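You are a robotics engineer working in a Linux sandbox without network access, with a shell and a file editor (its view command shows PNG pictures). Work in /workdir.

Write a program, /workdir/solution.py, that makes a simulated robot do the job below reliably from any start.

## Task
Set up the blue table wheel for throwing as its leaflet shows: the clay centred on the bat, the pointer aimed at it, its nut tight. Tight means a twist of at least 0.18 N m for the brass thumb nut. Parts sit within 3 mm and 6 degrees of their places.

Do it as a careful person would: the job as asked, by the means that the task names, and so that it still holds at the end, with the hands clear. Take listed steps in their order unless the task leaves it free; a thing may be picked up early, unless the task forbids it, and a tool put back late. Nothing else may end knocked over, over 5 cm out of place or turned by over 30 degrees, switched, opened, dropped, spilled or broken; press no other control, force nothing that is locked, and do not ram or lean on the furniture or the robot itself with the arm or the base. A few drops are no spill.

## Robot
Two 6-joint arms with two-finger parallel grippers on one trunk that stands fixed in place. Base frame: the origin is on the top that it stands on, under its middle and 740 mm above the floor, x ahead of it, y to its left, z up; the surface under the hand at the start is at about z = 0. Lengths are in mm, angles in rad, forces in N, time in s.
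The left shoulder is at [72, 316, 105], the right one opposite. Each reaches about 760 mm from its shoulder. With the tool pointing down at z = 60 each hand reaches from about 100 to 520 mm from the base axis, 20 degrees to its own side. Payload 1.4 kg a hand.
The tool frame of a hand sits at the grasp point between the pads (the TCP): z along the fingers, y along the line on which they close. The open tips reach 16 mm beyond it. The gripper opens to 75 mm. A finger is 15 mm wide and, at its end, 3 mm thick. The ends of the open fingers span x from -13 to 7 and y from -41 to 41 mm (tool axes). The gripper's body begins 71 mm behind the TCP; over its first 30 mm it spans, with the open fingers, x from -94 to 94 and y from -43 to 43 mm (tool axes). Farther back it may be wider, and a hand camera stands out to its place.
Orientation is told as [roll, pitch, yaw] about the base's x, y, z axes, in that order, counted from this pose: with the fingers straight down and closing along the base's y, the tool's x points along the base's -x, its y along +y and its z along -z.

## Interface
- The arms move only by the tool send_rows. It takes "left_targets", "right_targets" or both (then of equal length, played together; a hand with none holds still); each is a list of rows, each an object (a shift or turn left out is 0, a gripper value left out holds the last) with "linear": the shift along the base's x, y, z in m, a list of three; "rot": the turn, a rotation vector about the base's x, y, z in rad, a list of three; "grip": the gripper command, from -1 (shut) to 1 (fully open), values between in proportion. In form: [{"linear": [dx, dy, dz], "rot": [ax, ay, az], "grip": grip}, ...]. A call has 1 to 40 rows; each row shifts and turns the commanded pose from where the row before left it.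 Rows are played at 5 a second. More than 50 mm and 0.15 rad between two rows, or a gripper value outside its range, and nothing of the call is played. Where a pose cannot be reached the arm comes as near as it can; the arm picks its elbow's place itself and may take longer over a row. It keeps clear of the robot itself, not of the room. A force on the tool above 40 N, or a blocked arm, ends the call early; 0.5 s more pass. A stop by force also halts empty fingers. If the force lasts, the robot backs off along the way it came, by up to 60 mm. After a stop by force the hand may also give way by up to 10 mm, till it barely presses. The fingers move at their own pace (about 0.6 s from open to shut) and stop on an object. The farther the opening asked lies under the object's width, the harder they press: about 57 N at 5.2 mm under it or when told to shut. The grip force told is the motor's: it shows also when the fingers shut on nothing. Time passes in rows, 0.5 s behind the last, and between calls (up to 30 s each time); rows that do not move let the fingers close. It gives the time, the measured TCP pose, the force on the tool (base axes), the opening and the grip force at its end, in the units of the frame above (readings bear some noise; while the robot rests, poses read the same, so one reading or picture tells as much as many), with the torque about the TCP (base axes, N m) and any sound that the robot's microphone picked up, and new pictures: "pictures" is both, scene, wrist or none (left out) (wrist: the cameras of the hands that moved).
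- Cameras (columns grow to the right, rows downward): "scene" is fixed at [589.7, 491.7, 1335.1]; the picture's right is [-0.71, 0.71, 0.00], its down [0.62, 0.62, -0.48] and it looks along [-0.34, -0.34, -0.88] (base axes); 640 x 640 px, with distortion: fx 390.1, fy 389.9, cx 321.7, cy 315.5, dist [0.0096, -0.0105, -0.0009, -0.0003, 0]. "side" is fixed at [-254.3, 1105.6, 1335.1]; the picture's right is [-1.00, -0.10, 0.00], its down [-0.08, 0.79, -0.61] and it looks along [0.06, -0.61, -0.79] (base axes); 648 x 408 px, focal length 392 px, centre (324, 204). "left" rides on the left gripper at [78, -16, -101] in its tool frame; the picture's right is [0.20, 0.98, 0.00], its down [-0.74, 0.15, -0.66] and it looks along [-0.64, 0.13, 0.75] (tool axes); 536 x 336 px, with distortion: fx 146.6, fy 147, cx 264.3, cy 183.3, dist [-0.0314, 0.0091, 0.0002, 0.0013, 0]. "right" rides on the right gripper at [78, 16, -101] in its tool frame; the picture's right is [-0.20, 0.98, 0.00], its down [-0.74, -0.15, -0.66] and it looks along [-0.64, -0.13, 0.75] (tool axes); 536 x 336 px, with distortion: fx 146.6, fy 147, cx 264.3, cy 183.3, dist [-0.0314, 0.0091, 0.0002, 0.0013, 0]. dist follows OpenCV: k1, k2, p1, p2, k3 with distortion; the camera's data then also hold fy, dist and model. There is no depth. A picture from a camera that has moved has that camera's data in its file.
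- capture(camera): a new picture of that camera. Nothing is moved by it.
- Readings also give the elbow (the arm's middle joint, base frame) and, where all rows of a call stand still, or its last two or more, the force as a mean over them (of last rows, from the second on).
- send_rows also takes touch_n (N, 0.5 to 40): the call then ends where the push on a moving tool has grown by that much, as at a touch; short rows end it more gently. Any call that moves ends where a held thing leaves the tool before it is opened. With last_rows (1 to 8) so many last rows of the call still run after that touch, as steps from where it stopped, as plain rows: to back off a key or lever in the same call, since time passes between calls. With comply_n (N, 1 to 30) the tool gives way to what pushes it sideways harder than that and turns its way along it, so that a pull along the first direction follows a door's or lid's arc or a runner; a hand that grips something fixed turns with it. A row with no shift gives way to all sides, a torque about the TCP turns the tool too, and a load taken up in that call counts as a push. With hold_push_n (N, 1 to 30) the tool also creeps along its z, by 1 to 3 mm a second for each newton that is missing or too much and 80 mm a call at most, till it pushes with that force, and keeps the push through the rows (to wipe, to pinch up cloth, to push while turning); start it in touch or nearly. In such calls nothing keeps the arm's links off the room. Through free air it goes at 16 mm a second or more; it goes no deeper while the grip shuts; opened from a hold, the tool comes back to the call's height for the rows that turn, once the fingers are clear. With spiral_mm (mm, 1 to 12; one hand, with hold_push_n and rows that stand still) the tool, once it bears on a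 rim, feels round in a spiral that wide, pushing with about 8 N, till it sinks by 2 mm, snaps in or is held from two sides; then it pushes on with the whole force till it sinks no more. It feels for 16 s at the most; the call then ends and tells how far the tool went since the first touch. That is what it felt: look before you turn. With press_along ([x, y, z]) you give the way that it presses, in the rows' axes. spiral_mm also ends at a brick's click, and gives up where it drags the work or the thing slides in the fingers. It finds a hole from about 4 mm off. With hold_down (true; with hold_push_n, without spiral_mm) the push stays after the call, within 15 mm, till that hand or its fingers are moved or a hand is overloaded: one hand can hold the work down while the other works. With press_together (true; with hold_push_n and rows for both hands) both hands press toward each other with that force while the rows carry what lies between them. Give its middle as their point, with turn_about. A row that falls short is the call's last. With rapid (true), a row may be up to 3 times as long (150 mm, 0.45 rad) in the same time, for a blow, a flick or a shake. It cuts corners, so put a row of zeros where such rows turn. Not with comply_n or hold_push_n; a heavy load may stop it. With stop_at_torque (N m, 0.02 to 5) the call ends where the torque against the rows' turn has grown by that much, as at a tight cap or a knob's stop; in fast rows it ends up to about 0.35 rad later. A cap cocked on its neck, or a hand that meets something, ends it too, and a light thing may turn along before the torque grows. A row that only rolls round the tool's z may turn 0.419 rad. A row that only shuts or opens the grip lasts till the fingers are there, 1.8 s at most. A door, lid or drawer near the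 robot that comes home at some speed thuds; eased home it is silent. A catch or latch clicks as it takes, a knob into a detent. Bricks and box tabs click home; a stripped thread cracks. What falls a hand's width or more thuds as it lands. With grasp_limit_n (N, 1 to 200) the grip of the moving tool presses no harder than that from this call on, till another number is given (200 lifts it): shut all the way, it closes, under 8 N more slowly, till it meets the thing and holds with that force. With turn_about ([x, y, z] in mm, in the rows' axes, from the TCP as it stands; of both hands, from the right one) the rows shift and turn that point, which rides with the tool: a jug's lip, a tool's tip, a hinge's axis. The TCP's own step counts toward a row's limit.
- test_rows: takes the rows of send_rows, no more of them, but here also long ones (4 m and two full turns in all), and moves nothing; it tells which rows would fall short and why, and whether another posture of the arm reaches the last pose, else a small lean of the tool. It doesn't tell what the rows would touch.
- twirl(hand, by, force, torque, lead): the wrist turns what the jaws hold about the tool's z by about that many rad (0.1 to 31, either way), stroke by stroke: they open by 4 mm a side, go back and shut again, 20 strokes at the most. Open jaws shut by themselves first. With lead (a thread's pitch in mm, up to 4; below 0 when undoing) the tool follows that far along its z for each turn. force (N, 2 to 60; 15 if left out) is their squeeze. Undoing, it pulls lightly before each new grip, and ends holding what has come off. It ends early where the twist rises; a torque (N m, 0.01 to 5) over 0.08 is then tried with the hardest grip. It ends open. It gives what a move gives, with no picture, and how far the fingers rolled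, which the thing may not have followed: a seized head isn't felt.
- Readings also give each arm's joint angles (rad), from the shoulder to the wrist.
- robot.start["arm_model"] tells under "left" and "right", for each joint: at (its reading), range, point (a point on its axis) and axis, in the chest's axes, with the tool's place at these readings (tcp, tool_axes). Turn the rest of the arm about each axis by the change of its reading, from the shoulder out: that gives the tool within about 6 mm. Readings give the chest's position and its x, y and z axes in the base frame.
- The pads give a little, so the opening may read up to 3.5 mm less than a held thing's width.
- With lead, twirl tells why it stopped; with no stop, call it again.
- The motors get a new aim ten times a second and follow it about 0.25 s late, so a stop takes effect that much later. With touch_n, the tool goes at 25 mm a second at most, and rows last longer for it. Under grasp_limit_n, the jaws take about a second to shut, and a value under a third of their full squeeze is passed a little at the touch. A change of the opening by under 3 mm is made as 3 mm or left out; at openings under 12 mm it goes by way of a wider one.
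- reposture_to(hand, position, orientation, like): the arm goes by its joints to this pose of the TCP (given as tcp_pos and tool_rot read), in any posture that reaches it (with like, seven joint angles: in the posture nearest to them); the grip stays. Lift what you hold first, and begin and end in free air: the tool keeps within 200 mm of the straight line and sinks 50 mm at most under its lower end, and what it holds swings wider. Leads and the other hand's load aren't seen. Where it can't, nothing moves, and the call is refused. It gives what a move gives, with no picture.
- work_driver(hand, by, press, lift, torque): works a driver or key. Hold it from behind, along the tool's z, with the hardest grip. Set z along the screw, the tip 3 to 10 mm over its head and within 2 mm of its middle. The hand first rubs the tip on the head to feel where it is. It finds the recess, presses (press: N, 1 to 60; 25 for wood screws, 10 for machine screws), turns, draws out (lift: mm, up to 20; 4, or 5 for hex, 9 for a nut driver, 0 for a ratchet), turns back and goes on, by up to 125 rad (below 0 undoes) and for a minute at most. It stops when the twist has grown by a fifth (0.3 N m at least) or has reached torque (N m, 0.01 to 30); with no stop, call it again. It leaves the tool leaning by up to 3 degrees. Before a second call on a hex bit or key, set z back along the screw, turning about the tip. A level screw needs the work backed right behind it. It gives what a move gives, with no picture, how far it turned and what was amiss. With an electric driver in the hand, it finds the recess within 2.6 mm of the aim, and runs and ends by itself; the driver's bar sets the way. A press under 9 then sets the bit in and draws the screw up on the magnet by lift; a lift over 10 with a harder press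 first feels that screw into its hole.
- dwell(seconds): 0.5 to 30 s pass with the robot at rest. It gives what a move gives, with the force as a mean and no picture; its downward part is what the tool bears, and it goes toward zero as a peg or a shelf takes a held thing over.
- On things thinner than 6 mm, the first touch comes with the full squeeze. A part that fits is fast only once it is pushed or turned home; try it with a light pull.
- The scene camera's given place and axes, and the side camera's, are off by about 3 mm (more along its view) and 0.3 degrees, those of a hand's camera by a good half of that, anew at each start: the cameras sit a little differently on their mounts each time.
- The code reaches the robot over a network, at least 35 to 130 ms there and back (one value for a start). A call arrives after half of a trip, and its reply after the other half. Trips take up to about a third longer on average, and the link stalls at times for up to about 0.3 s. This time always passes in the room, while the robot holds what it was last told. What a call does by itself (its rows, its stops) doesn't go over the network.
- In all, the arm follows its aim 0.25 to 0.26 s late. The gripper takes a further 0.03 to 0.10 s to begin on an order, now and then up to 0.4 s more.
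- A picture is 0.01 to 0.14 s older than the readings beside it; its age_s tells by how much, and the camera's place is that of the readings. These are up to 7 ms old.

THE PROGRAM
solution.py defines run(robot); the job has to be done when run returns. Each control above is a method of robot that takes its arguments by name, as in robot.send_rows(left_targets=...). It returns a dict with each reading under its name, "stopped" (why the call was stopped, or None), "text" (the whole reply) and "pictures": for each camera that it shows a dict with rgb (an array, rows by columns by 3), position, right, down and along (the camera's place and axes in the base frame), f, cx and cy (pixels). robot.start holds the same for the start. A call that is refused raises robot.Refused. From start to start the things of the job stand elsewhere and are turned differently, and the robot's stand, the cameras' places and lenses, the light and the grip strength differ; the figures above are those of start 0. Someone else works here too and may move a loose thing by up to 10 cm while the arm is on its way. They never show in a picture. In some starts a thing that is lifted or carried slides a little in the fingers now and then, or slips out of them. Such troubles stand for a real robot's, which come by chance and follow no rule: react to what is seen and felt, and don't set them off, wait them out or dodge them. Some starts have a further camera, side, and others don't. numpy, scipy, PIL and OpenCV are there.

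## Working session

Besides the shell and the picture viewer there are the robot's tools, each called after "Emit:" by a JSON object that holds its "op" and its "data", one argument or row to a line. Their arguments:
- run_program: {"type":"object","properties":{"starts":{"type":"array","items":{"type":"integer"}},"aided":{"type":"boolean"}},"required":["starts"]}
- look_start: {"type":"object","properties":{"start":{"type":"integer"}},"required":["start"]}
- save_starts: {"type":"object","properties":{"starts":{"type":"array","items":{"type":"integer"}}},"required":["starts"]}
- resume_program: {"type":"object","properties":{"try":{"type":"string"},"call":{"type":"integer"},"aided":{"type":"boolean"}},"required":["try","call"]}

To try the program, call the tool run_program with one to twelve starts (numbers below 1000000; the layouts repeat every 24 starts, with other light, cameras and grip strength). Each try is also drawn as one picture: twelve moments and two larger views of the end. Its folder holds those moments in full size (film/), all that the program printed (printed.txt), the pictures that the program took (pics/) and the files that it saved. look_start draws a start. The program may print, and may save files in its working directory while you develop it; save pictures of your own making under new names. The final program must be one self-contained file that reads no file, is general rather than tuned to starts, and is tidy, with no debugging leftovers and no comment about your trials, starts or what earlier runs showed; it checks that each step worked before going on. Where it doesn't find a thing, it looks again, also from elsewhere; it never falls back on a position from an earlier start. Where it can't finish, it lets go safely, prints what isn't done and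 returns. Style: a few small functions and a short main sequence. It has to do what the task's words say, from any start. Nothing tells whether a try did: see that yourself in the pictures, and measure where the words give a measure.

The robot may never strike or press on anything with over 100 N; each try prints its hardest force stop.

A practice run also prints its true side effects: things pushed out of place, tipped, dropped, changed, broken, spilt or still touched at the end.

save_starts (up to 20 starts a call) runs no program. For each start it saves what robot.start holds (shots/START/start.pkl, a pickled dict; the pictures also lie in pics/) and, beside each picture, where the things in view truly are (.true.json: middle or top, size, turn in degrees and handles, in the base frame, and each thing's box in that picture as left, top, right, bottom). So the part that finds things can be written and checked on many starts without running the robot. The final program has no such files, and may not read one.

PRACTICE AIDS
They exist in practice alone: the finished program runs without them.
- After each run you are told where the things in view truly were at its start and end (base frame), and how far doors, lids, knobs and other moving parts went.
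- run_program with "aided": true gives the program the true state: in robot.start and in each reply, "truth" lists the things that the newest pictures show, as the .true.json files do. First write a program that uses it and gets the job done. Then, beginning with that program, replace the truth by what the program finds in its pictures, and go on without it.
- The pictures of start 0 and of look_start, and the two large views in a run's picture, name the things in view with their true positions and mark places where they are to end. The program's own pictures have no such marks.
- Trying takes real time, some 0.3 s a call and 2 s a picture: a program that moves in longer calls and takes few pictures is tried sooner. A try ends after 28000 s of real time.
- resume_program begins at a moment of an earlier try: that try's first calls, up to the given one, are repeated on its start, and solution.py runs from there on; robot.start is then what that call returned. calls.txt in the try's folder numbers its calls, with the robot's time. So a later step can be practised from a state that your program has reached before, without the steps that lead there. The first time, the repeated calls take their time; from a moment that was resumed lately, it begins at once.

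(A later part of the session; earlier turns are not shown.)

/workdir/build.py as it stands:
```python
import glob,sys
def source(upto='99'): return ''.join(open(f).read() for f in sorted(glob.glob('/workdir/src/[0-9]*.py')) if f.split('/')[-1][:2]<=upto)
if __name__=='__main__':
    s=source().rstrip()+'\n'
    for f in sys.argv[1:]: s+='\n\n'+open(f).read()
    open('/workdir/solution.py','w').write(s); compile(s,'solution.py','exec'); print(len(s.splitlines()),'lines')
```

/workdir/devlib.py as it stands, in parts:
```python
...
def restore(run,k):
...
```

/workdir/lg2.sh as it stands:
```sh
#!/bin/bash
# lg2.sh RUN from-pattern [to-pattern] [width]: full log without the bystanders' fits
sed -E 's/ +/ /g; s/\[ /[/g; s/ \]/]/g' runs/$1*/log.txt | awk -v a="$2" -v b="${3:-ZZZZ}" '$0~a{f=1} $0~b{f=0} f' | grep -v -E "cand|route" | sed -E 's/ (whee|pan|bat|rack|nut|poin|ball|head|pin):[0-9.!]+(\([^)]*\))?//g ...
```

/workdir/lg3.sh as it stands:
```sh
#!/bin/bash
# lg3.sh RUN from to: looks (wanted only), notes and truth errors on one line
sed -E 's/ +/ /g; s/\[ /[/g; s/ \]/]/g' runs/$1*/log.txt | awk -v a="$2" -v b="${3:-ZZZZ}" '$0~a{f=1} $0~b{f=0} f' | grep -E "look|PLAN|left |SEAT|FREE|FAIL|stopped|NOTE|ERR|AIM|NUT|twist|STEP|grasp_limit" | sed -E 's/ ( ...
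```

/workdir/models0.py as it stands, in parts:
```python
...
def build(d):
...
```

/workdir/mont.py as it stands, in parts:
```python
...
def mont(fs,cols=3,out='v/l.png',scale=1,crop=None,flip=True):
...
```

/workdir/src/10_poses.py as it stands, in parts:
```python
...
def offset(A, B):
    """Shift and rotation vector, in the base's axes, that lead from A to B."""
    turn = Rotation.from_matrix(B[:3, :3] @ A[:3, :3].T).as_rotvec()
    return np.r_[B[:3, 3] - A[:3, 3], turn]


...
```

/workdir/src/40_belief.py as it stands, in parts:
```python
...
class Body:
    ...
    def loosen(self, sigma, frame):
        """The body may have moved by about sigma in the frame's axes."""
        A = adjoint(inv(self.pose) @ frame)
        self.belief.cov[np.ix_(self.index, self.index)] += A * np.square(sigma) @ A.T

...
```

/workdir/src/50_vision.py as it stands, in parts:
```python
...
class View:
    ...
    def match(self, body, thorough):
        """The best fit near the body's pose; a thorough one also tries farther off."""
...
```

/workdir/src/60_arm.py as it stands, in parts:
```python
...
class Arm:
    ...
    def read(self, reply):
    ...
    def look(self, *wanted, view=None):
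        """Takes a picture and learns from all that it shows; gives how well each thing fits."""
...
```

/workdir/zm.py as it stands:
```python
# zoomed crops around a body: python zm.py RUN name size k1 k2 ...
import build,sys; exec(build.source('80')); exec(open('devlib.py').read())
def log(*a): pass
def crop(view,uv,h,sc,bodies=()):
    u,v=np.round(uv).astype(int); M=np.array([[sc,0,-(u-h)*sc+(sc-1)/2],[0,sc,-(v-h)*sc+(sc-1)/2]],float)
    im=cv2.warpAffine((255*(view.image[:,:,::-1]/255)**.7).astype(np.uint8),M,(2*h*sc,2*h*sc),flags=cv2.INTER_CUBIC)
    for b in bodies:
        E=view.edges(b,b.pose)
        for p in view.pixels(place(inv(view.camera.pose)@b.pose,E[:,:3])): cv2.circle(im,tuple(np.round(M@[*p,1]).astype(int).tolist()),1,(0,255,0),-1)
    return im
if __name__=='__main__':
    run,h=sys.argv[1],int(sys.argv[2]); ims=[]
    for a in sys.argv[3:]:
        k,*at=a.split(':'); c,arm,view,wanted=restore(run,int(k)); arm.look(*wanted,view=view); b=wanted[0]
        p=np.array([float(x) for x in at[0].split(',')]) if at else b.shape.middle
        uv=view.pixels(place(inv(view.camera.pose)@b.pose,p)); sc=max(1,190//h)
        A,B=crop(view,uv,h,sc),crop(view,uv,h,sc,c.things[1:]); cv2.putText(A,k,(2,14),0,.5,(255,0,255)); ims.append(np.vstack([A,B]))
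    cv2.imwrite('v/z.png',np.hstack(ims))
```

View /workdir/v/l.png

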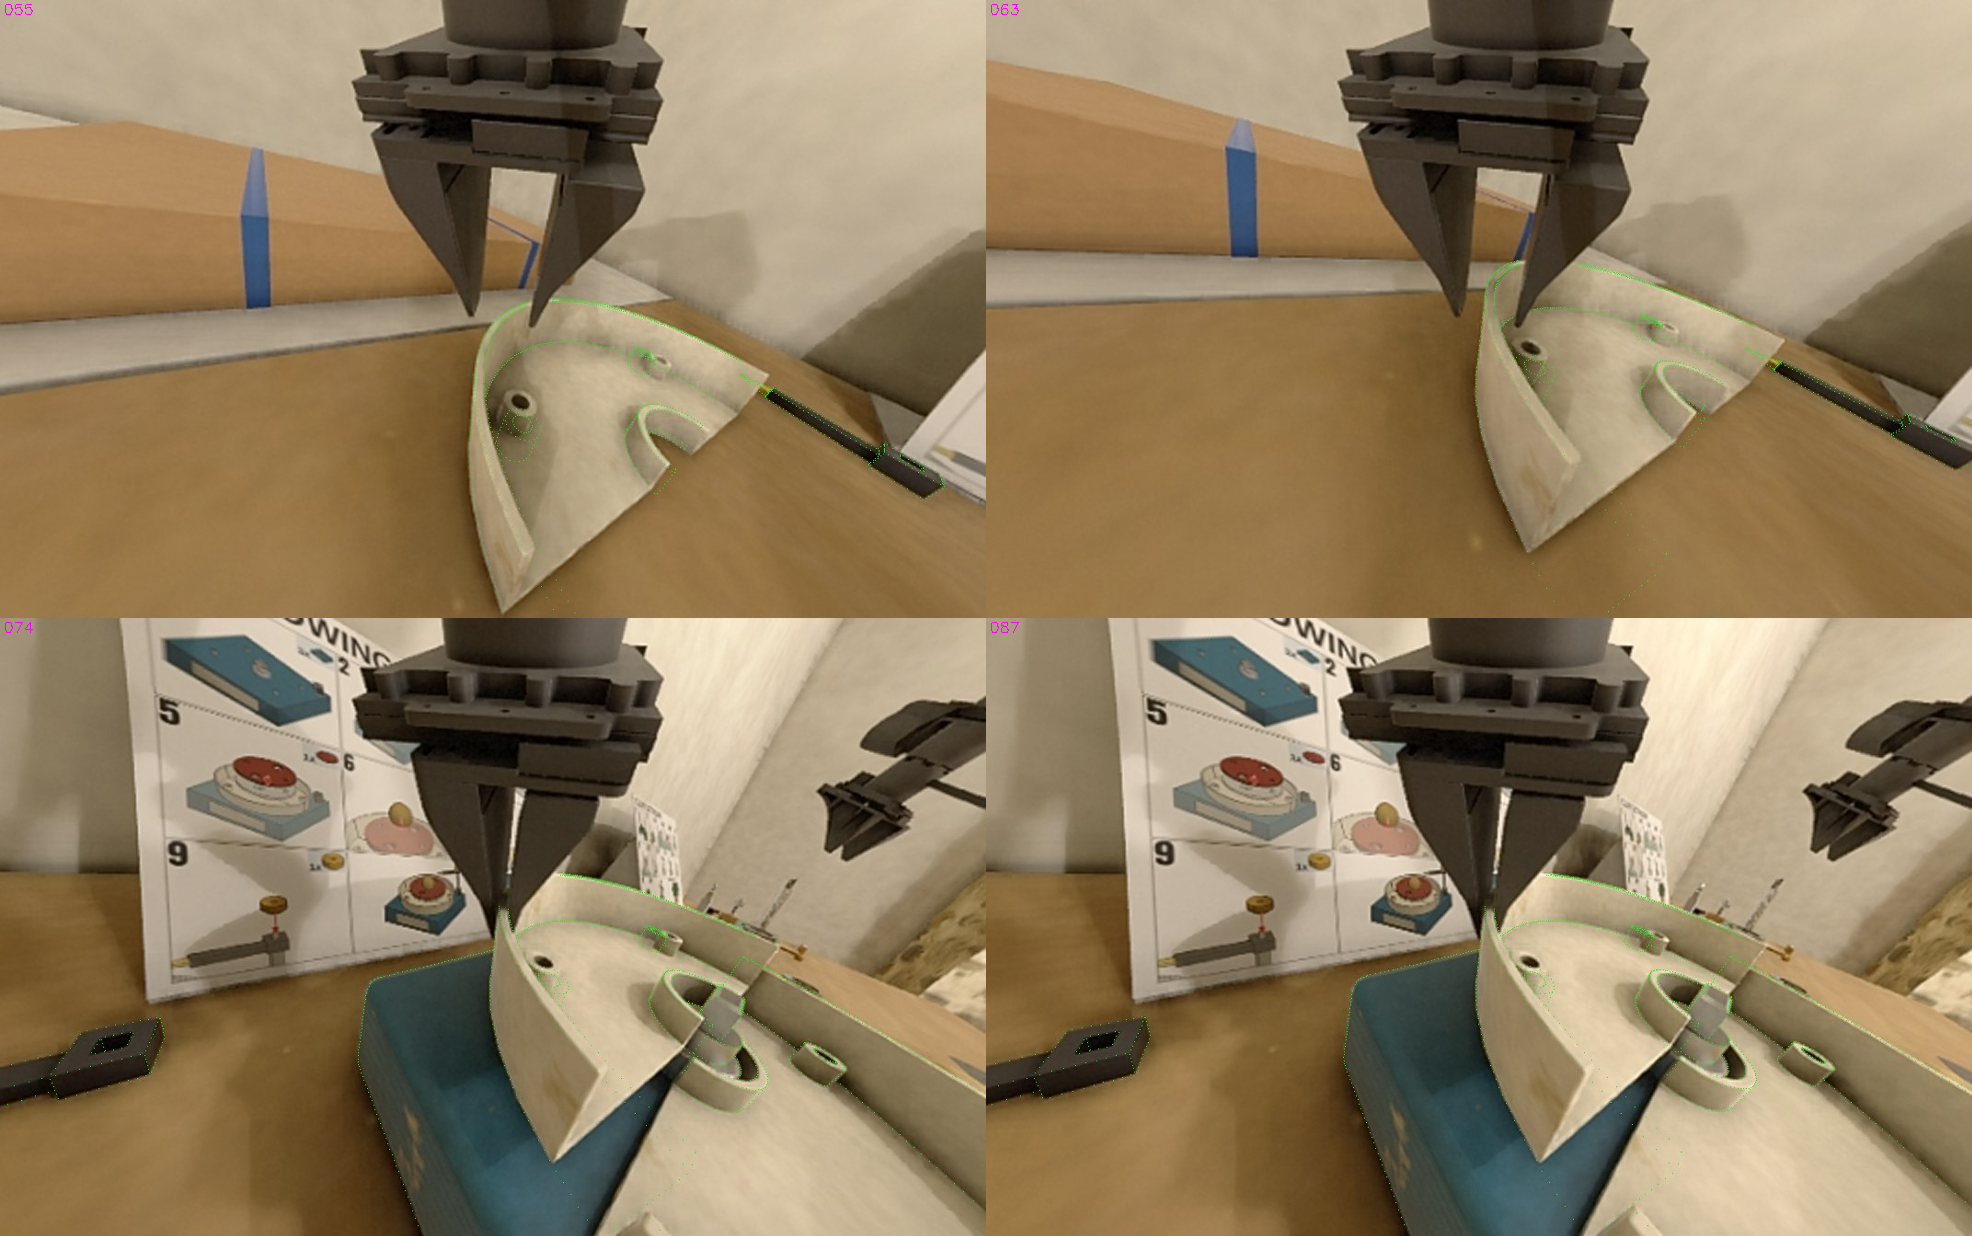

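```bash
cd /workdir && python zm.py 027_start50 32 368 372 374 382 445; cat devlib.py | head -60; for s in 51 52 57 39; do echo == $s; ./lg3.sh 027_start$s "STEP nut" "STEP tight" 150 | tail -n +8; done
```

```text
import pickle,json,time,os
np.set_printoptions(precision=2,suppress=True,linewidth=200)
def truth_poses(things):
    out=[]
    for t in things:
        c=np.array(t['centre'],float); y=np.radians(t['yaw']); n=t['name']; z0=t['foot_top_z'][0]
        k={'splash pan half':('pan',0,(0,-61.5),0),'aluminium head':('head',90,(0,0),0),'small red bat':('bat',90,(0,0),0),'stiff clay ball':('ball',0,(0,0),0),'bat pin':('pin',0,(0,0),12),
           'gauge post':('post',0,(0,0),0),'gauge pointer':('pointer',180,(-44.5,0),0),'brass thumb nut':('nut',0,(0,0),0),'table wheel':('wheel',90,(0,0),0),'pin rack':('rack',90,(0,0),0)}.get(n)
        if k: out.append((k[0],pose((c[0],c[1],z0+k[3]),(y+np.radians(k[1]))*Z)@pose((*k[2],0))))
    return out
def layout_truth(n):
    import glob
    n%=24; seen={}
    for f in sorted(glob.glob(f'/workdir/shots/{n}/pics/*.true.json')):
        for t in json.load(open(f))['things']: seen[t['name'],tuple(t['centre'])]=t
    out=truth_poses(seen.values()); names=[k for k,_ in out]
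    if 'wheel' not in names: out.append(('wheel',pose((380,430 if n==15 else 230 if n in(0,1,4,9,10,11,12,14) else 130,0))))
    return sorted(out,key=lambda o:o[0]!='wheel')
def overlay(view,bodies,sc=2,fit=None,colour=(0,255,0)):
    im=cv2.resize((255*(view.image[:,:,::-1]/255)**.7).astype(np.uint8),None,fx=sc,fy=sc,interpolation=cv2.INTER_CUBIC)
    for b in bodies:
        E=view.edges(b,b.pose)
        if len(E):
            for u,v in (view.pixels(place(inv(view.camera.pose)@b.pose,E[:,:3]))+.5)*sc-.5: cv2.circle(im,(int(round(u)),int(round(v))),0 if sc<4 else 1,colour if not fit or fit.get(b,0)>SEEN else (0,0,255),-1)
    return im
def sd(b,other=None):
    A=b.motion_against(other); C=A@b.belief.cov@A.T; return np.sqrt(np.diag(C))*[1,1,1,57.3,57.3,57.3]
def show(T): return np.r_[T[:3,3],np.degrees(Rotation.from_matrix(T[:3,:3]).as_rotvec())].round(1)
def snapshot(arm,wanted):
    c=arm.cell; nodes=c.arms+c.things
    return dict(mean=c.belief.mean.copy(),cov=c.belief.cov.astype(np.float64),side=arm.side,payload=[a.payload for a in c.arms],wanted=[c.things.index(w) for w in wanted],
        things=[(b.name,[k for k,v in ALLSH().items() if v is b.shape][0],b.T.copy(),b.index,nodes.index(b.parent) if b.parent else None) for b in c.things])
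def decode(r): return {**r,'pictures':{s:{**p,'rgb':cv2.imdecode(p['rgb'],1)} for s,p in r['pictures'].items()}}
_RUNS={}
def restore(run,k):
    import glob
    if run not in _RUNS: _RUNS[run]=pickle.load(open(glob.glob(f'/workdir/runs/{run}*')[0]+'/rec.pkl','rb'))
    REC,SNAP=_RUNS[run]; S=SNAP[k]
    class R: start=decode(REC[0][2])
    c=Cell(R); r=decode(REC[k][2])
    for a,p in zip(c.arms,S['payload']): a.payload=p; a.read(r)
    c.things.clear()
    for n,sh,T,i,p in S['things']: b=Body(c.belief,T,(),None,ALLSH()[sh],n); b.index=i; c.things.append(b)
    for b,(n,sh,T,i,p) in zip(c.things,S['things']): b.parent=None if p is None else (c.arms+c.things)[p]
    c.belief.mean,c.belief.cov=S['mean'].copy(),S['cov'].copy(); arm=[a for a in c.arms if a.side==S['side']][0]
    return c,arm,arm.view(r['pictures'][arm.side]),[c.things[i] for i in S['wanted']]
def ALLSH(): return {**SHAPES,'BENCH':BENCH,'TRUNK':TRUNK,'REST':REST}

CENTRE={'post':('gauge post',(0,0,68)),'pin':('bat pin',(0,0,-1)),'head':('aluminium head',(0,0,10)),'bat':('small red bat',(0,0,4.5)),'ball':('stiff clay ball',(0,0,22.1)),'nut':('brass thumb nut',(0,0,7.1)),'pointer':('gauge pointer',(44.5,0,7.4)),'pan':('splash pan half',(0,61.5,20)),'rack':('pin rack',(0,0,15))}
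def truth_error(b,wheel,tr,start):
    n=start%24; Wt=pose((380,430 if n==15 else 230 if n in(0,1,4,9,10,11,12,14) else 130,0)); name,c=CENTRE[b.name]; T=Wt@inv(wheel.pose)@b.pose; p=place(T,np.array(c,float))
    c=[t for t in tr if t['name']==name]
    if not c: return None
    t=min(c,key=lambda t:norm(p-t['centre'])); return np.r_[p-t['centre'],np.degrees(np.arccos(min(1,T[2,2]))),t['tilt']].round(1)
== 51
343 r {'grasp_limit_n': 200} w 24.4 50.7 ['head pan, tilt: [0.22, 0.929]']
 look346 r NUT*:0.58 | ERR nut [-2.1 -1.1 1.4 0.3 0.]
 look348 r NUT*:0.70 POST:0.89 | ERR nut [-1.5 -0.9 1.4 3.1 3.] post [-2.5 -1.1 1. 2.6 2.]
 look351 r NUT*:0.66 POST:0.84 | ERR nut [-2.4 -1.3 1.7 2.6 2.] post [-2.4 -1.1 0.9 2.6 2.]
 look353 r NUT*:0.66 POST:0.82 | ERR nut [-1.8 -1.9 1.4 2.5 2.] post [-2.4 -1.1 0.9 2.5 2.]
 look355 r NUT*:0.67 POST:0.82([0.1 -0.2 -0.]1.7) | ERR nut [-1.7 -2.3 1.6 3.1 3.] post [-1.8 -1.3 0.8 2.3 3.]
 left [-0.47 0.66 2.66]
357 r {'touch_n': 7} w 24.4 50.0 @ 3 (right hand): TOUCH
 look358 r NUT*:0.64 POST:0.80 | ERR nut [-2. -2.2 1.8 2.4 2.] post [-1.2 -1. 0.8 2. 2.]
 left [-0.29 -0.25 0.82]
 SEAT [-0.29 -0.25 0.82 -0.64 0.31 -0.44]
 look361 r NUT:0.81([1.2 -0.3 1.]0.3) POST:0.87([-0.1 -0.3 -0.1]1.3) | ERR nut [-1.5 -2.5 2. 1.9 2.] post [-1.1 -2.2 0.8 2.1 2.]
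 FREE [0.99 0.69 1.06 -0.14 0.3 -0.1]

== 52
306 r {'grasp_limit_n': 200} w 24.9 57.2 
 look309 r NUT*:0.64([-1.3 -0. -1.4]0.2) | ERR nut [0.1 -4. 0.2 0.4 1.]
 look311 r NUT*:0.69 | ERR nut [-1.5 -0.6 0.5 1.2 1.]
 look313 r NUT*:0.68 | ERR nut [-2. -1.2 0.2 0.4 0.]
 look317 r NUT*:0.63 | ERR nut [-1.6 -0.4 0.4 0.2 0.]
318 r {'touch_n': 3} w 24.9 57.2 @ 3 (right hand): TOUCH
 look319 r NUT*:0.69 | ERR nut [0.3 -1.5 0.7 0. 0.]
 left [1.31 0.39 -0.08]
 SEAT [1.31 0.39 -0.08 0.13 0.03 0.1]
 look322 r NUT:0.80 | ERR nut [-1.4 -0.9 0.7 0.3 0.]
 FREE [-0.19 0.49 -0.09 0.24 -0.25 -0.15]
PLAN nut left 0.96 False [-4.4 0. 21.4 0. 150. 0.]
 look325 l NUT:0.85 | ERR nut [-2. -0.6 0.9 0.3 0.]
 look327 l NUT:0.81 | ERR nut [-2.5 -0.7 1.1 0.3 0.]
 look330 l NUT:0.80 | ERR nut [-2.8 -0.6 1.2 0.2 0.]
 look333 l NUT:0.80 | ERR nut [-2.5 -0.5 1. 0.2 0.]
334 l {'grasp_limit_n': 200} w 25.8 57.3 
 look337 l NUT*:0.86 | ERR nut [-3.6 -0.3 1.4 0.2 0.]
 look339 l NUT*:0.84 POST:0.81 | ERR nut [0.1 0.8 1.8 2.1 2.] post [-0.3 0.2 0.9 2.2 2.]
 look342 l NUT*:0.90 POST:0.89 | ERR nut [-0.1 -0.2 2. 2.4 3.] post [-0.3 0.1 1. 2.2 2.]
 look347 l NUT*:0.81 POST:0.92 | ERR nut [-0.6 0.3 2. 2.2 2.] post [-0.3 0. 1. 2.1 2.]
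348 l {'touch_n': 5} w 25.8 57.2 @ 6 (left hand): TOUCH
 look349 l NUT*:0.91 POST:0.89 | ERR nut [-0.7 0.3 2.2 1.9 2.] post [-1. -1. 1. 1.9 2.]
 left [0.22 0.85 1.]
 SEAT [0.22 0.85 1. -0.32 0.42 -0.61]
 look352 l NUT:0.92([0.6 -0.5 0.3]0.6) POST:0.88 | ERR nut [0.2 -0.7 1.5 2.2 2.] post [0.2 -1.1 1. 1.8 2.]
 FREE [0.75 0. 0.33 -0.54 -0.11 0.08]

== 57
314 r {'grasp_limit_n': 200} w 25.4 54.1 
 look317 r NUT*:0.64([-1.7 -0. -2.1]0.0) | ERR nut [0.5 -2.8 0.9 0.5 1.]
 look319 r NUT*:0.71 | ERR nut [-0.2 -0.4 0.1 0.7 1.]
 look321 r NUT*:0.70 | ERR nut [0.7 -0.7 -0.3 0. 0.]
 look324 r NUT*:0.66 | ERR nut [1.1 -0.9 0. 0.2 0.]
 look326 r NUT*:0.72 | ERR nut [1.4 -0.9 -0.1 0.2 0.]
 left [0.38 0.27 0.38]
 SEAT [0.38 0.27 0.38 0.21 0.04 -0.07]
 look329 r NUT:0.80 | ERR nut [0.8 -0.9 0.3 0.6 0.]
 FREE [-0.04 0.11 -0.25 0.12 -0.7 -0.03]
PLAN nut left 0.96 False [-4.4 0. 21.4 0. 150. 0.]
 look332 l NUT:0.87([-0.9 0.2 0.7]0.0) | ERR nut [-1. -0.6 1.1 0.6 0.]
 look334 l NUT:0.79 | ERR nut [-1.7 -0.5 1.3 0.6 0.]
 look337 l NUT:0.81 | ERR nut [-1.8 -0.4 1.3 0.6 0.]
 look340 l NUT:0.84 | ERR nut [-1.7 -0.4 1.2 0.7 0.]
341 l {'grasp_limit_n': 200} w 25.4 53.9 
 look344 l NUT*:0.84 | ERR nut [-2.2 0.5 1.3 0.5 0.]
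 look346 l NUT*:0.84 POST:0.88 | ERR nut [0.4 -0. 1.5 2.5 2.] post [-0.3 0.6 1.1 2.1 2.]
 look350 l NUT*:0.86 POST:0.93 | ERR nut [0.5 0.2 1.5 2.2 2.] post [-0.4 0.7 1.1 2.3 2.]
 look356 l NUT*:0.82 POST:0.90 | ERR nut [0.8 0.5 1.1 2.2 2.] post [-0.4 0.7 1.1 2.3 2.]
357 l {'touch_n': 5} w 25.4 54.1 @ 6 (left hand): TOUCH
 look358 l NUT*:0.83 POST:0.90([0.1 -0.1 -0.]1.2) | ERR nut [0.7 -0.8 1.5 4. 4.] post [-0.2 -0.1 1.1 1.3 1.]
 left [1.81 -1.47 4.21]
 left on rim [0.55 -0.45 4.99]
359 l {'hold_push_n': 8, 'spiral_mm': 3, 'press_along': [0, 0, -1]} w 24.0 54.0 ['the left tool went since the first touch: [1.6, 0.7, -1.2]']
 look360 l NUT*:0.78([1.3 -0.1 -1.1]8.5) POST:0.43 | ERR nut [-0.5 1.1 0.8 0.5 1.] post [-0.2 0.9 1. 2.1 1.]
 left after spiral [0.09 -1.04 -0.42]
 SEAT [0.09 -1.04 -0.42 1.61 0.2 -0.43]
 look363 l NUT:0.89([-0.3 -0.7 0.4]0.5) POST:0.90 | ERR nut [0.1 0.1 1.6 2. 2.] post [0. 0.5 1. 2.1 2.]
 FREE [0.3 -0.72 0.43 0.38 -0.25 0.01]

== 39
333 l {'grasp_limit_n': 200} w 25.5 56.8 
 look336 l NUT*:0.86([-0.8 -0. -1.1]0.2) | ERR nut [0.2 -1.6 0.9 0.3 0.]
 look338 l NUT*:0.89 POST:0.88 | ERR nut [-0.2 -0.7 1.2 1.8 2.] post [0.4 -0.1 1.2 2.2 2.]
 look341 l NUT*:0.89 POST:0.87 | ERR nut [-0.1 -0.4 1.7 2.2 2.] post [0.4 -0.2 1.2 2.2 2.]
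 look344 l NUT*:0.86 POST:0.90 | ERR nut [-0.1 -0.5 1.3 2.1 2.] post [0.4 -0.2 1.2 2.3 2.]
345 l {'touch_n': 5} w 25.5 56.6 @ 7 (left hand): TOUCH
 look346 l NUT*:0.85 POST:0.91 | ERR nut [0.5 -0.8 1. 2.4 2.] post [0.3 0.1 1.2 2.5 2.]
 left [0.02 -0.34 -0.28]
 SEAT [0.02 -0.34 -0.28 0.48 -0.36 -0.18]
 look349 l NUT:0.92 POST:0.90 | ERR nut [-0.1 -0.4 1.2 2.4 2.] post [0.1 -0.3 1.2 2.5 2.]
 FREE [-0.07 -0.27 -0.11 0.16 -0.03 0.08]
```

View /workdir/v/z.png

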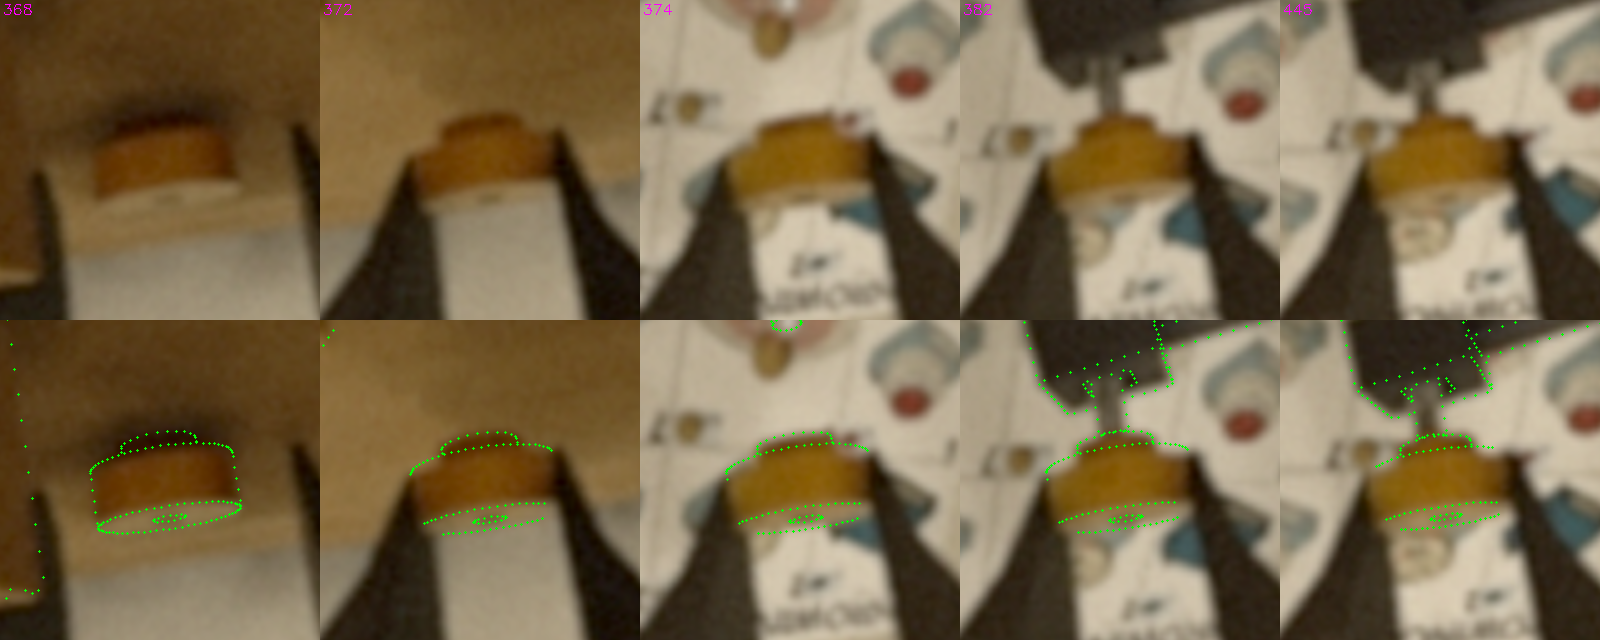

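```bash
cd /workdir && ./lg2.sh 027_start50 "look374" "look408" 230 | grep -v ERR; for s in 51 52 57 39; do grep -E "NUT [0-9]" runs/027_start$s/log.txt | awk '{printf "%s ",$2}'; echo; done
```

```text
 look374 r [0.5 -0.6 1.5 -0. -0.3 0.1] NUT*:0.76 POST:0.81
375 t569.7 r n3 at [467.3 19.7 228.5] want [-1.4 0.4 -13.] lag [-1. -0.3 -2.9] F [3. 2.6 1.7] M [-0.02, 0.03, 0.01] w 24.1 53.6 
376 t570.5 r n1 at [467.2 19.9 230.3] want [0.7 0.2 2.3] lag [-0.7 0.1 -0.5] F [1.4 0.4 0.7] M [0.03, 0.02, 0.03] w 24.1 52.9 
 look377 r [-0.2 -0.2 -0.1 -0.1 -0. -0.] NUT*:0.62 POST:0.71
378 t572.5 r n1 at [469.1 19.4 226.] want [1.2 0.2 -4.2] lag [1. -0.6 0.1] F [2.6 2.1 0.8] M [-0.05, 0.06, -0.03] w 24.1 53.1 
379 t573.3 r n1 at [467.9 19.5 225.9] want [-0.7 0.4 -0.1] lag [-0.5 -0.3 0.2] F [2.2 1.1 1.2] M [-0.03, 0.05, 0.02] w 24.1 52.6 
 look380 r [-0.5 0.2 0.2 -0. -0. 0.] NUT*:0.63 POST:0.68
381 t576.7 r n7 {'touch_n': 5} at [469.9 22.3 223.8] want [0.7 0.5 -12.2] lag [1.6 2. 10.3] F [-0.6 -2.9 -1.7] M [0.05, 0.01, -0.01] w 24.1 53.1 @ 7 (right hand): TOUCH
 look382 r [0.1 0.1 0.5 0. -0.1 -0.] NUT*:0.59 POST:0.76([0.2 -0.2 -0.]1.4)
 left [-0.94 -0.51 6.68]
 left on rim [2.12 1.6 5.54]
383 t579.3 r n3 at [468.9 21.5 232.3] want [0. -0.1 8.4] lag [0.1 0. -0.2] F [-2.9 -1.1 -2.2] M [-0.01, 0.0, 0.01] w 24.1 52.6 
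 look384 r [0. 0. 0.3 0. -0.1 -0.] NUT*:0.67 POST:0.71
 look385 r [-0. -0. 0. -0. -0. -0.] NUT*:0.60 POST:0.65
386 t582.6 r n1 at [467.4 20.9 231.6] want [-1.4 -0.7 -0.6] lag [0.1 0.3 -0.7] F [-1.6 -1. -1.7] M [-0.01, -0.02, 0.01] w 24.1 52.5 
 look387 r [-0.3 -0.3 0.3 -0. 0. -0.] NUT*:0.69 POST:0.65
388 t584.8 r n2 at [466.8 20.2 224.8] want [0.1 -0. -5.7] lag [-0.3 -0.3 -1.7] F [2.5 1.6 2.3] M [-0.04, 0.03, 0.02] w 24.1 52.9 
389 t585.6 r n1 at [466.6 20.1 225.1] want [0.2 0.2 1.2] lag [-0.4 -0.3 -1.] F [0.1 -1.4 -2.5] M [0.0, -0.04, 0.01] w 24.1 52.7 
390 t586.4 r n1 at [466.6 20.4 225.1] want [0.3 0.2 0.9] lag [-0.3 0.1 -0.8] F [2. 1. 1.1] M [-0.01, -0.01, 0.03] w 24.1 52.8 
391 t587.2 r n1 at [467.4 20.8 227.6] want [0.3 0. 0.9] lag [0.5 0.4 1.6] F [-1.8 -1. -2.5] M [0.02, -0.06, 0.0] w 24.1 53.1 
392 t588.1 r n1 at [467.2 19.8 225.5] want [-0.2 -0.2 -0.5] lag [-0. -0.8 -1.6] F [-0.1 -0.9 -0.9] M [0.03, 0.0, -0.01] w 24.1 53.0 
 look393 r [-0.9 0.8 -0. -0. 0. 0.2] NUT*:0.69 POST:0.60
394 t590.6 r n6 {'touch_n': 5} at [467.6 21.1 224.6] want [0.2 -0.4 -11.1] lag [0.9 0.8 10.] F [-2. -1.5 -1.4] M [-0.01, -0.05, -0.03] w 24.1 53.1 @ 3 (right hand): TOUCH
 look395 r [0.2 0.2 0.1 0. -0. -0.] NUT*:0.70 POST:0.57([0.1 -0.1 -0.]1.2)
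 left [3.25 3.75 5.83]
 left on rim [5.05 4.93 5.27]
396 t593.0 r n3 at [467.3 21.4 234.1] want [0. -0.1 8.6] lag [-0.6 -0.3 1.3] F [-2.4 -2.2 -1.8] M [0.01, -0.03, 0.01] w 24.1 53.0 
 look397 r [-0.1 -0.1 0.3 0. -0. -0.] NUT*:0.75 POST:0.60
 look398 r [-0.1 -0.1 0.1 0. 0. -0.] NUT*:0.63 POST:0.69
399 t596.4 r n2 at [460.6 16. 228.8] want [-5. -4.7 -1.9] lag [-1.4 -0.5 -3.5] F [2.3 1.8 1.8] M [0.0, 0.01, -0.01] w 24.1 53.2 
400 t597.2 r n1 at [461.8 16.2 230.4] want [1. 0.3 2.7] lag [0.2 -0.1 -0.9] F [2.3 1.4 1.4] M [-0.05, 0.03, -0.02] w 24.1 52.7 
 look401 r [0.1 -0.1 -0.3 -0. 0. -0.] NUT*:0.62 POST:0.64
402 t599.2 r n1 at [461.5 16.4 226.9] want [0. 0.4 -4.] lag [-0.4 0. 0.4] F [4.3 2.4 1.4] M [-0.02, 0.02, 0.03] w 24.1 53.2 
 look403 r [-0.4 0.3 0. 0. 0. 0.] NUT*:0.60 POST:0.63
404 t602.5 r n6 {'touch_n': 5} at [462.9 18.5 223.] want [-0.1 0.6 -11.6] lag [1. 2. 8.7] F [-2.8 -2.1 -2.6] M [-0.01, 0.02, 0.0] w 24.1 52.8 @ 6 (right hand): TOUCH
 look405 r [0.4 -0.5 0.6 -0. -0.1 -0.1] NUT*:0.58 POST:0.66
 left [1.9 0.87 6.08]
 left on rim [4.03 2.22 5.48]
406 t605.0 r n3 at [462.8 17. 231.5] want [0. -0.1 8.4] lag [-0.6 -0.6 -1.2] F [-1. -2.5 -1.3] M [-0.03, -0.01, 0.01] w 24.1 53.1 
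 look407 r [-0.1 0. 0.5 0. -0. -0.] NUT*:0.65 POST:0.62
132.2 132.0 131.5 131.2 131.1 130.9 130.6 130.2 130.0 129.9 129.6 129.3 129.0 128.7 128.5 128.4 128.1 127.8 127.5 127.3 126.8 126.2 125.9 125.9 126.0 
131.7 131.4 131.2 131.0 130.6 130.4 130.2 130.0 129.9 129.5 129.1 129.1 128.8 128.7 128.7 128.5 128.1 127.7 127.7 127.4 126.9 126.4 126.4 126.1 125.7 125.5 
131.5 131.1 131.0 130.7 130.5 130.4 130.2 129.8 129.6 129.5 129.2 128.9 128.5 128.3 128.2 127.9 127.7 127.3 126.8 126.5 126.4 126.1 125.9 
130.7 130.2 129.9 129.6 129.4 129.2 128.9 128.7 128.5 128.1 127.8 127.7 127.2 127.1 126.9 126.7 126.4 126.2 125.8 125.5 125.1 125.1 124.9 124.8 
```

```bash
cd /workdir && cat > e1.py <<'EOF'
import build,sys; exec(build.source('90')); exec(open('devlib.py').read())
def log(*a): pass
for k in (55,57,63,69,87):
  for sig in (0.06,0.12):
    c,arm,view,wanted=restore('027_start48',k); b=wanted[0]; was=b.pose
    b.loosen([0,0,0,0,0,sig],b.pose); t=time.time()
    m0=view.match(b,False); f=arm.look(*wanted,view=view)
    print(k,sig,round(m0.fit,2),round(f[b],2),offset(was,b.pose)*[1,1,1,57,57,57],round(time.time()-t,2))
EOF
python e1.py; cat ed.py; cat rp.py
```

```text
55 0.06 0.74 0.88 [ 1.54 -0.8   0.04 -0.01  0.01 -8.08] 0.23
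55 0.12 0.74 0.88 [ 1.52 -0.79  0.04 -0.01  0.01 -8.1 ] 0.21
57 0.06 0.74 0.88 [ 3.71 -1.03  0.04 -0.01  0.   -8.2 ] 0.21
57 0.12 0.74 0.88 [ 4.1  -1.    0.03 -0.    0.01 -8.2 ] 0.21
63 0.06 0.72 0.88 [ 5.1   0.79  0.04 -0.    0.   -8.35] 0.19
63 0.12 0.73 0.88 [ 5.29  0.78  0.03 -0.    0.   -8.37] 0.19
69 0.06 0.75 0.83 [ 0.73  0.5   1.34  0.35 -0.05 -6.56] 0.27
69 0.12 0.75 0.75 [ 0.73  0.18  1.33  0.13 -0.02 -0.09] 0.28
87 0.06 0.74 0.82 [ 0.09  0.35  0.25  0.1  -0.03 -6.93] 0.27
87 0.12 0.74 0.82 [ 0.09  0.34  0.25  0.1  -0.02 -6.88] 0.29
def sub(f,*pairs):
    import glob
    f=glob.glob(f"/workdir/src/{f}*")[0] if f[0].isdigit() else f
    s=open(f).read()
    for a,b in pairs:
        assert s.count(a)==1,(f,a,s.count(a)); s=s.replace(a,b)
    open(f,"w").write(s)
def cut(f,a,b,new):
    import glob
    f=glob.glob(f"/workdir/src/{f}*")[0] if f[0].isdigit() else f
    s=open(f).read(); i=s.index(a); j=s.index(b,i+1) if b else len(s)
    open(f,"w").write(s[:i]+new+s[j:])
# replay of one pick and carry: python rp.py RUN k0 k1
import build,sys,glob; exec(build.source('85')); exec(open('devlib.py').read())
def log(*a): pass
def replay(run,k0,k1,each):
    c,arm,view,wanted=restore(run,k0); REC,SNAP=_RUNS[run]; part=wanted[0]; slides=0
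    for k in range(k0,k1+1):
        ctl,o,r=REC[k]; r=decode(r)
        for a in c.arms: a.read(r)
        if 'grasp_limit_n' in o and not part.held:
            g=min(KINDS[part.name].grasps,key=lambda g:norm(offset(part.pose@g.tool,arm.pose)*[1,1,1,50,50,50])); hold=Hold(0,arm,g,0,None); grasped(hold,part); slides=2; each(k,c,arm,part,None,r)
        if k in SNAP:
            if slides: may_slide(hold,part); slides-=1
            v=arm.view(r['pictures'][arm.side]); fit=arm.look(*[c.things[i] for i in SNAP[k]['wanted']],view=v); each(k,c,arm,part,fit,r)
if __name__=='__main__':
    def each(k,c,arm,part,fit,r):
        W=c.named('wheel')[0]; print(k,'%.2f'%fit[part] if fit else 'grip','in hand',show(inv(arm.pose)@part.pose),'sd',sd(part,arm).round(1),'miss',(offset(W.pose@lifted(SOCKET,DECK),part.pose)[:3]).round(1))
    replay(sys.argv[1],int(sys.argv[2]),int(sys.argv[3]),each)
```

```bash
cd /workdir && grep -l "left the tool" runs/*/log.txt; for f in $(grep -l "left the tool" runs/*/log.txt); do echo $f; grep -B4 -m1 "left the tool" $f | grep -v -E "look|ERR" | sed -E 's/ +/ /g' | cut -c1-200; done; grep -c . runs/027_start48/calls.txt; ls runs/027_start48 runs/027_start48/film | head -40
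```

```text
runs/016_start1/log.txt
runs/027_start48/log.txt
runs/016_start1/log.txt
187 t271.0 r n1 {'touch_n': 10} at [ 395.3 -179.7 48.8] want [0.5 0.3 0.4] lag [ 1.1 -0.6 0.2] F [-0.6 -0.2 0.2] M [0.03, 0.04, -0.03] w 30.2 0.0 
188 t271.8 r n1 {'touch_n': 10} at [ 394.3 -177.8 48.6] want [-1.1 0.6 -0.2] lag [ 0. 1.3 -0. ] F [1.4 0.1 0.4] M [0.0, -0.01, 0.01] w 30.2 0.0 
190 t274.2 r n1 {'grasp_limit_n': 200} at [ 394. -178.4 48.2] want [0. 0. 0.] lag [-0.3 -0.2 -0.4] F [1.1 0.5 0.7] M [0.0, 0.01, 0.01] w 10.4 50.9 
191 t275.9 r n4 at [ 394.3 -179.3 67.4] want [ 0.4 -0. 20.1] lag [ 0.2 -0.9 -0.8] F [ 0.2 0.5 -2. ] M [0.01, -0.02, -0.03] w 0.0 36.6 stopped in row 4 (right hand): the held thing left the tool; the c
runs/027_start48/log.txt
24 t49.5 l n1 {'grasp_limit_n': 200} at [378. 504.5 34.3] want [0. 0. 0.] lag [-0.2 0. -0.2] F [-0.6 -1.9 -0.3] M [0.03, 0.07, 0.03] w 3.4 57.0 
25 t50.9 l n4 at [380.1 506. 52.4] want [-0.1 -0.2 22.2] lag [ 2.2 1.6 -3.9] F [ 0.2 0.8 -1.9] M [0.1, -0.07, 0.03] w 3.4 56.9 
26 t51.9 l n1 at [379.3 505.3 69.6] want [ 0.1 -0.1 15. ] lag [-0.8 -0.7 2.1] F [-0.9 -1. -1. ] M [0.03, -0.02, 0.02] w 0.0 40.9 stopped in row 1 (left hand): the held thing left the tool; the command
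141
runs/027_start48:
calls.txt
film
film.png
log.txt
ov
pics
printed.txt
rec.pkl
solution.py

runs/027_start48/film:
00_0s.png
01_12s.png
02_38s.png
03_49s.png
04_61s.png
05_83s.png
06_98s.png
07_119s.png
08_134s.png
09_151s.png
10_177s.png
11_192s.png
```

```bash
cd /workdir && ls runs/016_start1/film runs/016_start1/pics | tail -22; tail -5 runs/016_start1/log.txt | cut -c1-200; cat mont.py
```

```text
379_left.json
379_left.png
384_left.json
384_left.png
389_left.json
389_left.png
393_left.json
393_left.png
395_left.json
395_left.png
400_left.json
400_left.png
405_left.json
405_left.png
410_left.json
410_left.png
413_left.json
413_left.png
415_left.json
415_left.png
418_left.json
418_left.png
375 t559.5 l n4  at [475.6 136.7 237. ] want [-0.2  0.2 31.7] lag [-1.7  2.  -5. ] F [ 2.7 -0.1  1.2] M [-0.02, -0.03, -0.05] w 38.4 0.0  
   look376 l [ 0.2  1.4 -0.2  0.2  0.   0.2] POIN:0.38([0.3 0.4 0.2]1.8) whee:0.77 pan:0.89 bat:0.92 rack:0.96 post:0.74
   FREE [ 4.21 -2.68 27.38 -1.46 -4.42 -1.52]
   route 1.0 0.0
377 t564.8 l n18  at [317.8 421.3 267.1] want [-161.6  280.1   26.8] lag [-0.   0.2  3.3] F [ 1.3 -0.4  1. ] M [-0.01, 0.02, -0.04] w 38.4 0.1  
import cv2,numpy as np,glob,sys
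def mont(fs,cols=3,out='v/l.png',scale=1,crop=None,flip=True):
    ims=[]
    for f in fs:
        im=cv2.imread(f) if isinstance(f,str) else f
        if crop: im=im[crop[1]:crop[3],crop[0]:crop[2]]
        if flip: im=im[::-1,::-1]
        im=cv2.resize(np.ascontiguousarray(im),None,fx=scale,fy=scale,interpolation=cv2.INTER_CUBIC)
        if isinstance(f,str): cv2.putText(im,f.split('/')[-1][:-4],(3,14),0,0.5,(255,0,255),1)
        ims.append(im)
    h=max(i.shape[0] for i in ims); w=max(i.shape[1] for i in ims)
    ims=[cv2.copyMakeBorder(i,0,h-i.shape[0],0,w-i.shape[1],0) for i in ims]
    while len(ims)%cols: ims.append(ims[0]*0)
    cv2.imwrite(out,np.vstack([np.hstack(ims[i:i+cols]) for i in range(0,len(ims),cols)]))
def wrist(run): return [f for f in sorted(glob.glob(f'runs/{run}*/pics/*.png')) if ('left' in f or 'right' in f) and '/000_' not in f]
```

View /workdir/runs/016_start1/film.png

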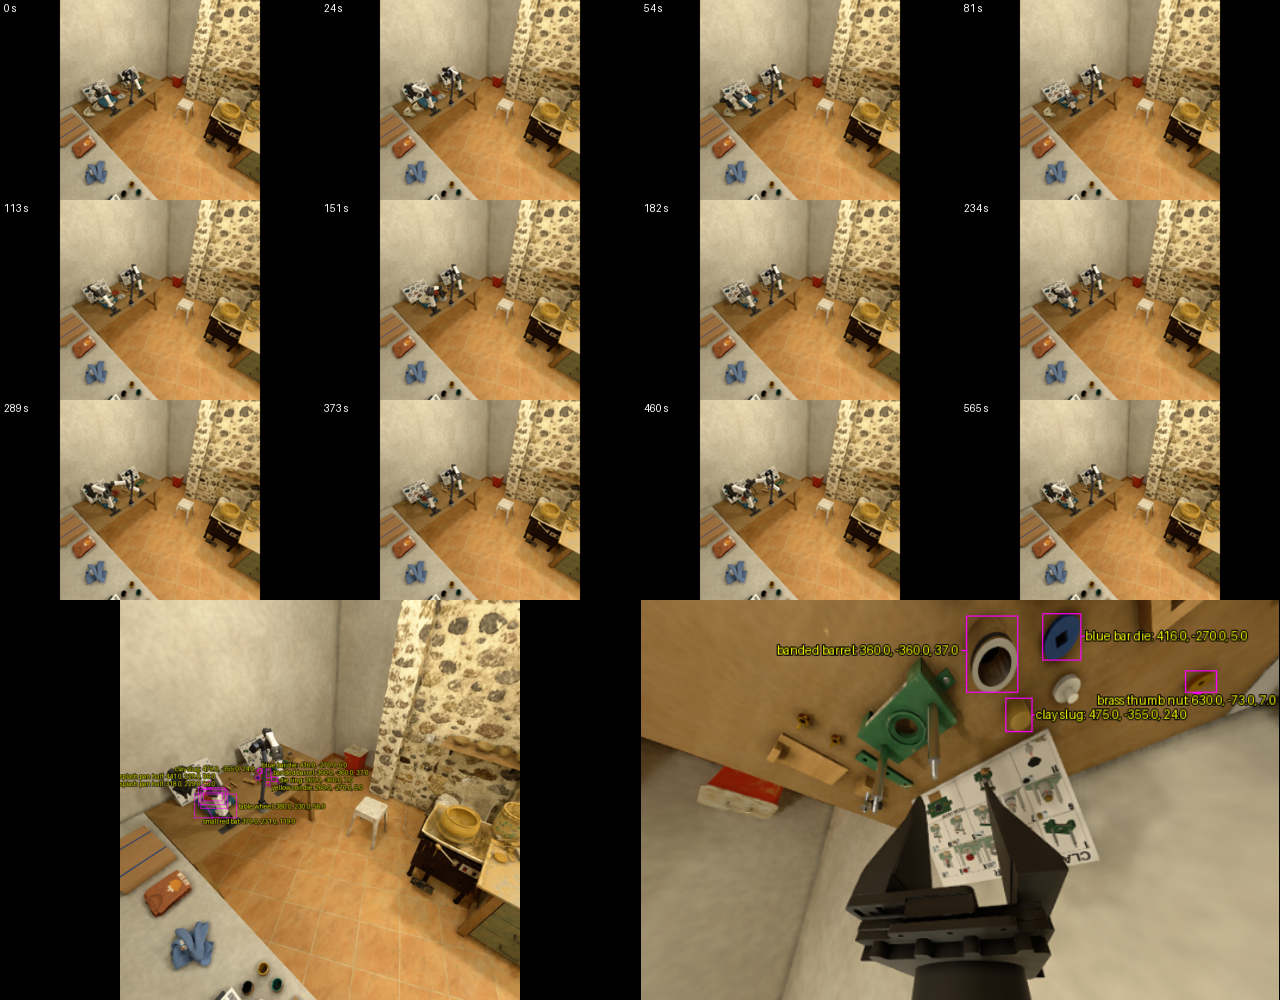

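```bash
cd /workdir && ls runs/016_start1/ov | awk -F. '$1>=180 && $1<=215' | tr '\n' ' '; sed -n '/^190 /,/^204 /p' runs/016_start1/log.txt | sed -E 's/ +/ /g' | cut -c1-150; python -c "
from mont import *
import os
fs=[f'runs/016_start1/ov/{k}' for k in sorted(os.listdir('runs/016_start1/ov')) if 189<=int(k[:3])<=215][:3]
mont(fs,3,crop=(300,150,800,600),scale=1.1)"
```

```text
184.jpg 189.jpg 193.jpg 195.jpg 200.jpg 205.jpg 207.jpg 209.jpg 211.jpg 214.jpg 190 t274.2 r n1 {'grasp_limit_n': 200} at [ 394. -178.4 48.2] want [0. 0. 0.] lag [-0.3 -0.2 -0.4] F [1.1 0.5 0.7] M [0.0, 0.01, 0.01] w 10.4 50.9 
191 t275.9 r n4 at [ 394.3 -179.3 67.4] want [ 0.4 -0. 20.1] lag [ 0.2 -0.9 -0.8] F [ 0.2 0.5 -2. ] M [0.01, -0.02, -0.03] w 0.0 36.6 stopped in row 4
192 t276.6 r n1 at [ 395. -178.9 80.1] want [ 0.3 -0. 15.1] lag [ 0.6 0.3 -2.4] F [0.5 0.1 0.1] M [0.0, -0.03, 0.01] w 0.0 37.0 
 look193 r [-0.5 0.2 0. 0.1 0. 0.1] PIN*:0.53([-0.4 2. 0.6]4.4) whee:0.95 pan:0.97 bat:0.89 rack:0.86 post:0.83 nut:0.79 head:0.88
 route 1.0 0.0
194 t281.9 r n18 at [372.7 163.2 168.2] want [-26.9 342.4 77.6] lag [-1. 1.1 4.3] F [-0.8 -1.8 0. ] M [0.01, 0.03, -0.01] w 0.0 36.7 
 look195 r [-2.7 1.9 -7. -0.5 0.1 -0.1] PIN*:0.19 HEAD:0.87!5 whee:0.83 pan:0.93 pan:0.89 bat:0.85 pin:0.71 nut:0.79([-0.1 0.6 -0. ]1.7)
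196 t283.9 r n1 at [373.1 161.5 159.9] want [ 4.5 -3.5 2.7] lag [-1.2 -0.2 -3.8] F [-1.7 -1.5 -0.4] M [0.01, -0.02, 0.0] w 0.0 37.3 
197 t284.8 r n1 at [375.4 162.3 167.7] want [1.2 0.3 3.7] lag [1.2 0.5 4.2] F [-2. -2.4 -1.7] M [0.01, 0.0, -0.04] w 0.0 37.1 
198 t285.5 r n1 at [373.6 159.8 159.2] want [-1.2 -0.5 -4.2] lag [-0.8 -2. -4.5] F [1.6 3. 1.5] M [-0.04, 0.05, 0.0] w 0.0 36.1 
199 t286.3 r n1 at [374.8 163.5 166.1] want [0.8 2. 4.5] lag [0.5 1.7 2.6] F [0.5 1.8 0.2] M [-0.06, 0.08, 0.01] w 0.0 36.5 
 look200 r [-0.6 0.7 -1.3 -0.1 0.1 0.1] PIN*:0.21 HEAD:0.85 whee:0.85 pan:0.93 pan:0.91 bat:0.82 pin:0.63 nut:0.81
201 t288.4 r n1 at [374.4 160.5 154.2] want [ 0.5 -1.4 -9.3] lag [-0.1 -1.5 0.2] F [3.2 4.2 2.1] M [0.02, 0.0, 0.03] w 0.0 36.7 
202 t289.1 r n1 at [374.4 161.8 155.7] want [ 0.1 1.5 -0.6] lag [-0.1 -0.2 2.1] F [-0.9 -1.9 -0.5] M [-0.01, 0.03, -0.01] w 0.0 37.2 
203 t289.9 r n1 at [375.1 163.3 154. ] want [ 0.1 0.2 -2.1] lag [0.6 1.3 0.5] F [-0.9 -2.7 -0.3] M [0.0, -0.01, 0.02] w 0.0 37.1 
204 t290.8 r n1 at [373.9 161.5 150.8] want [-0.6 -1.3 -0.5] lag [-0.6 -0.5 -2.9] F [1.9 3.7 0.6] M [-0.02, 0.03, 0.0] w 0.0 36.9 
```

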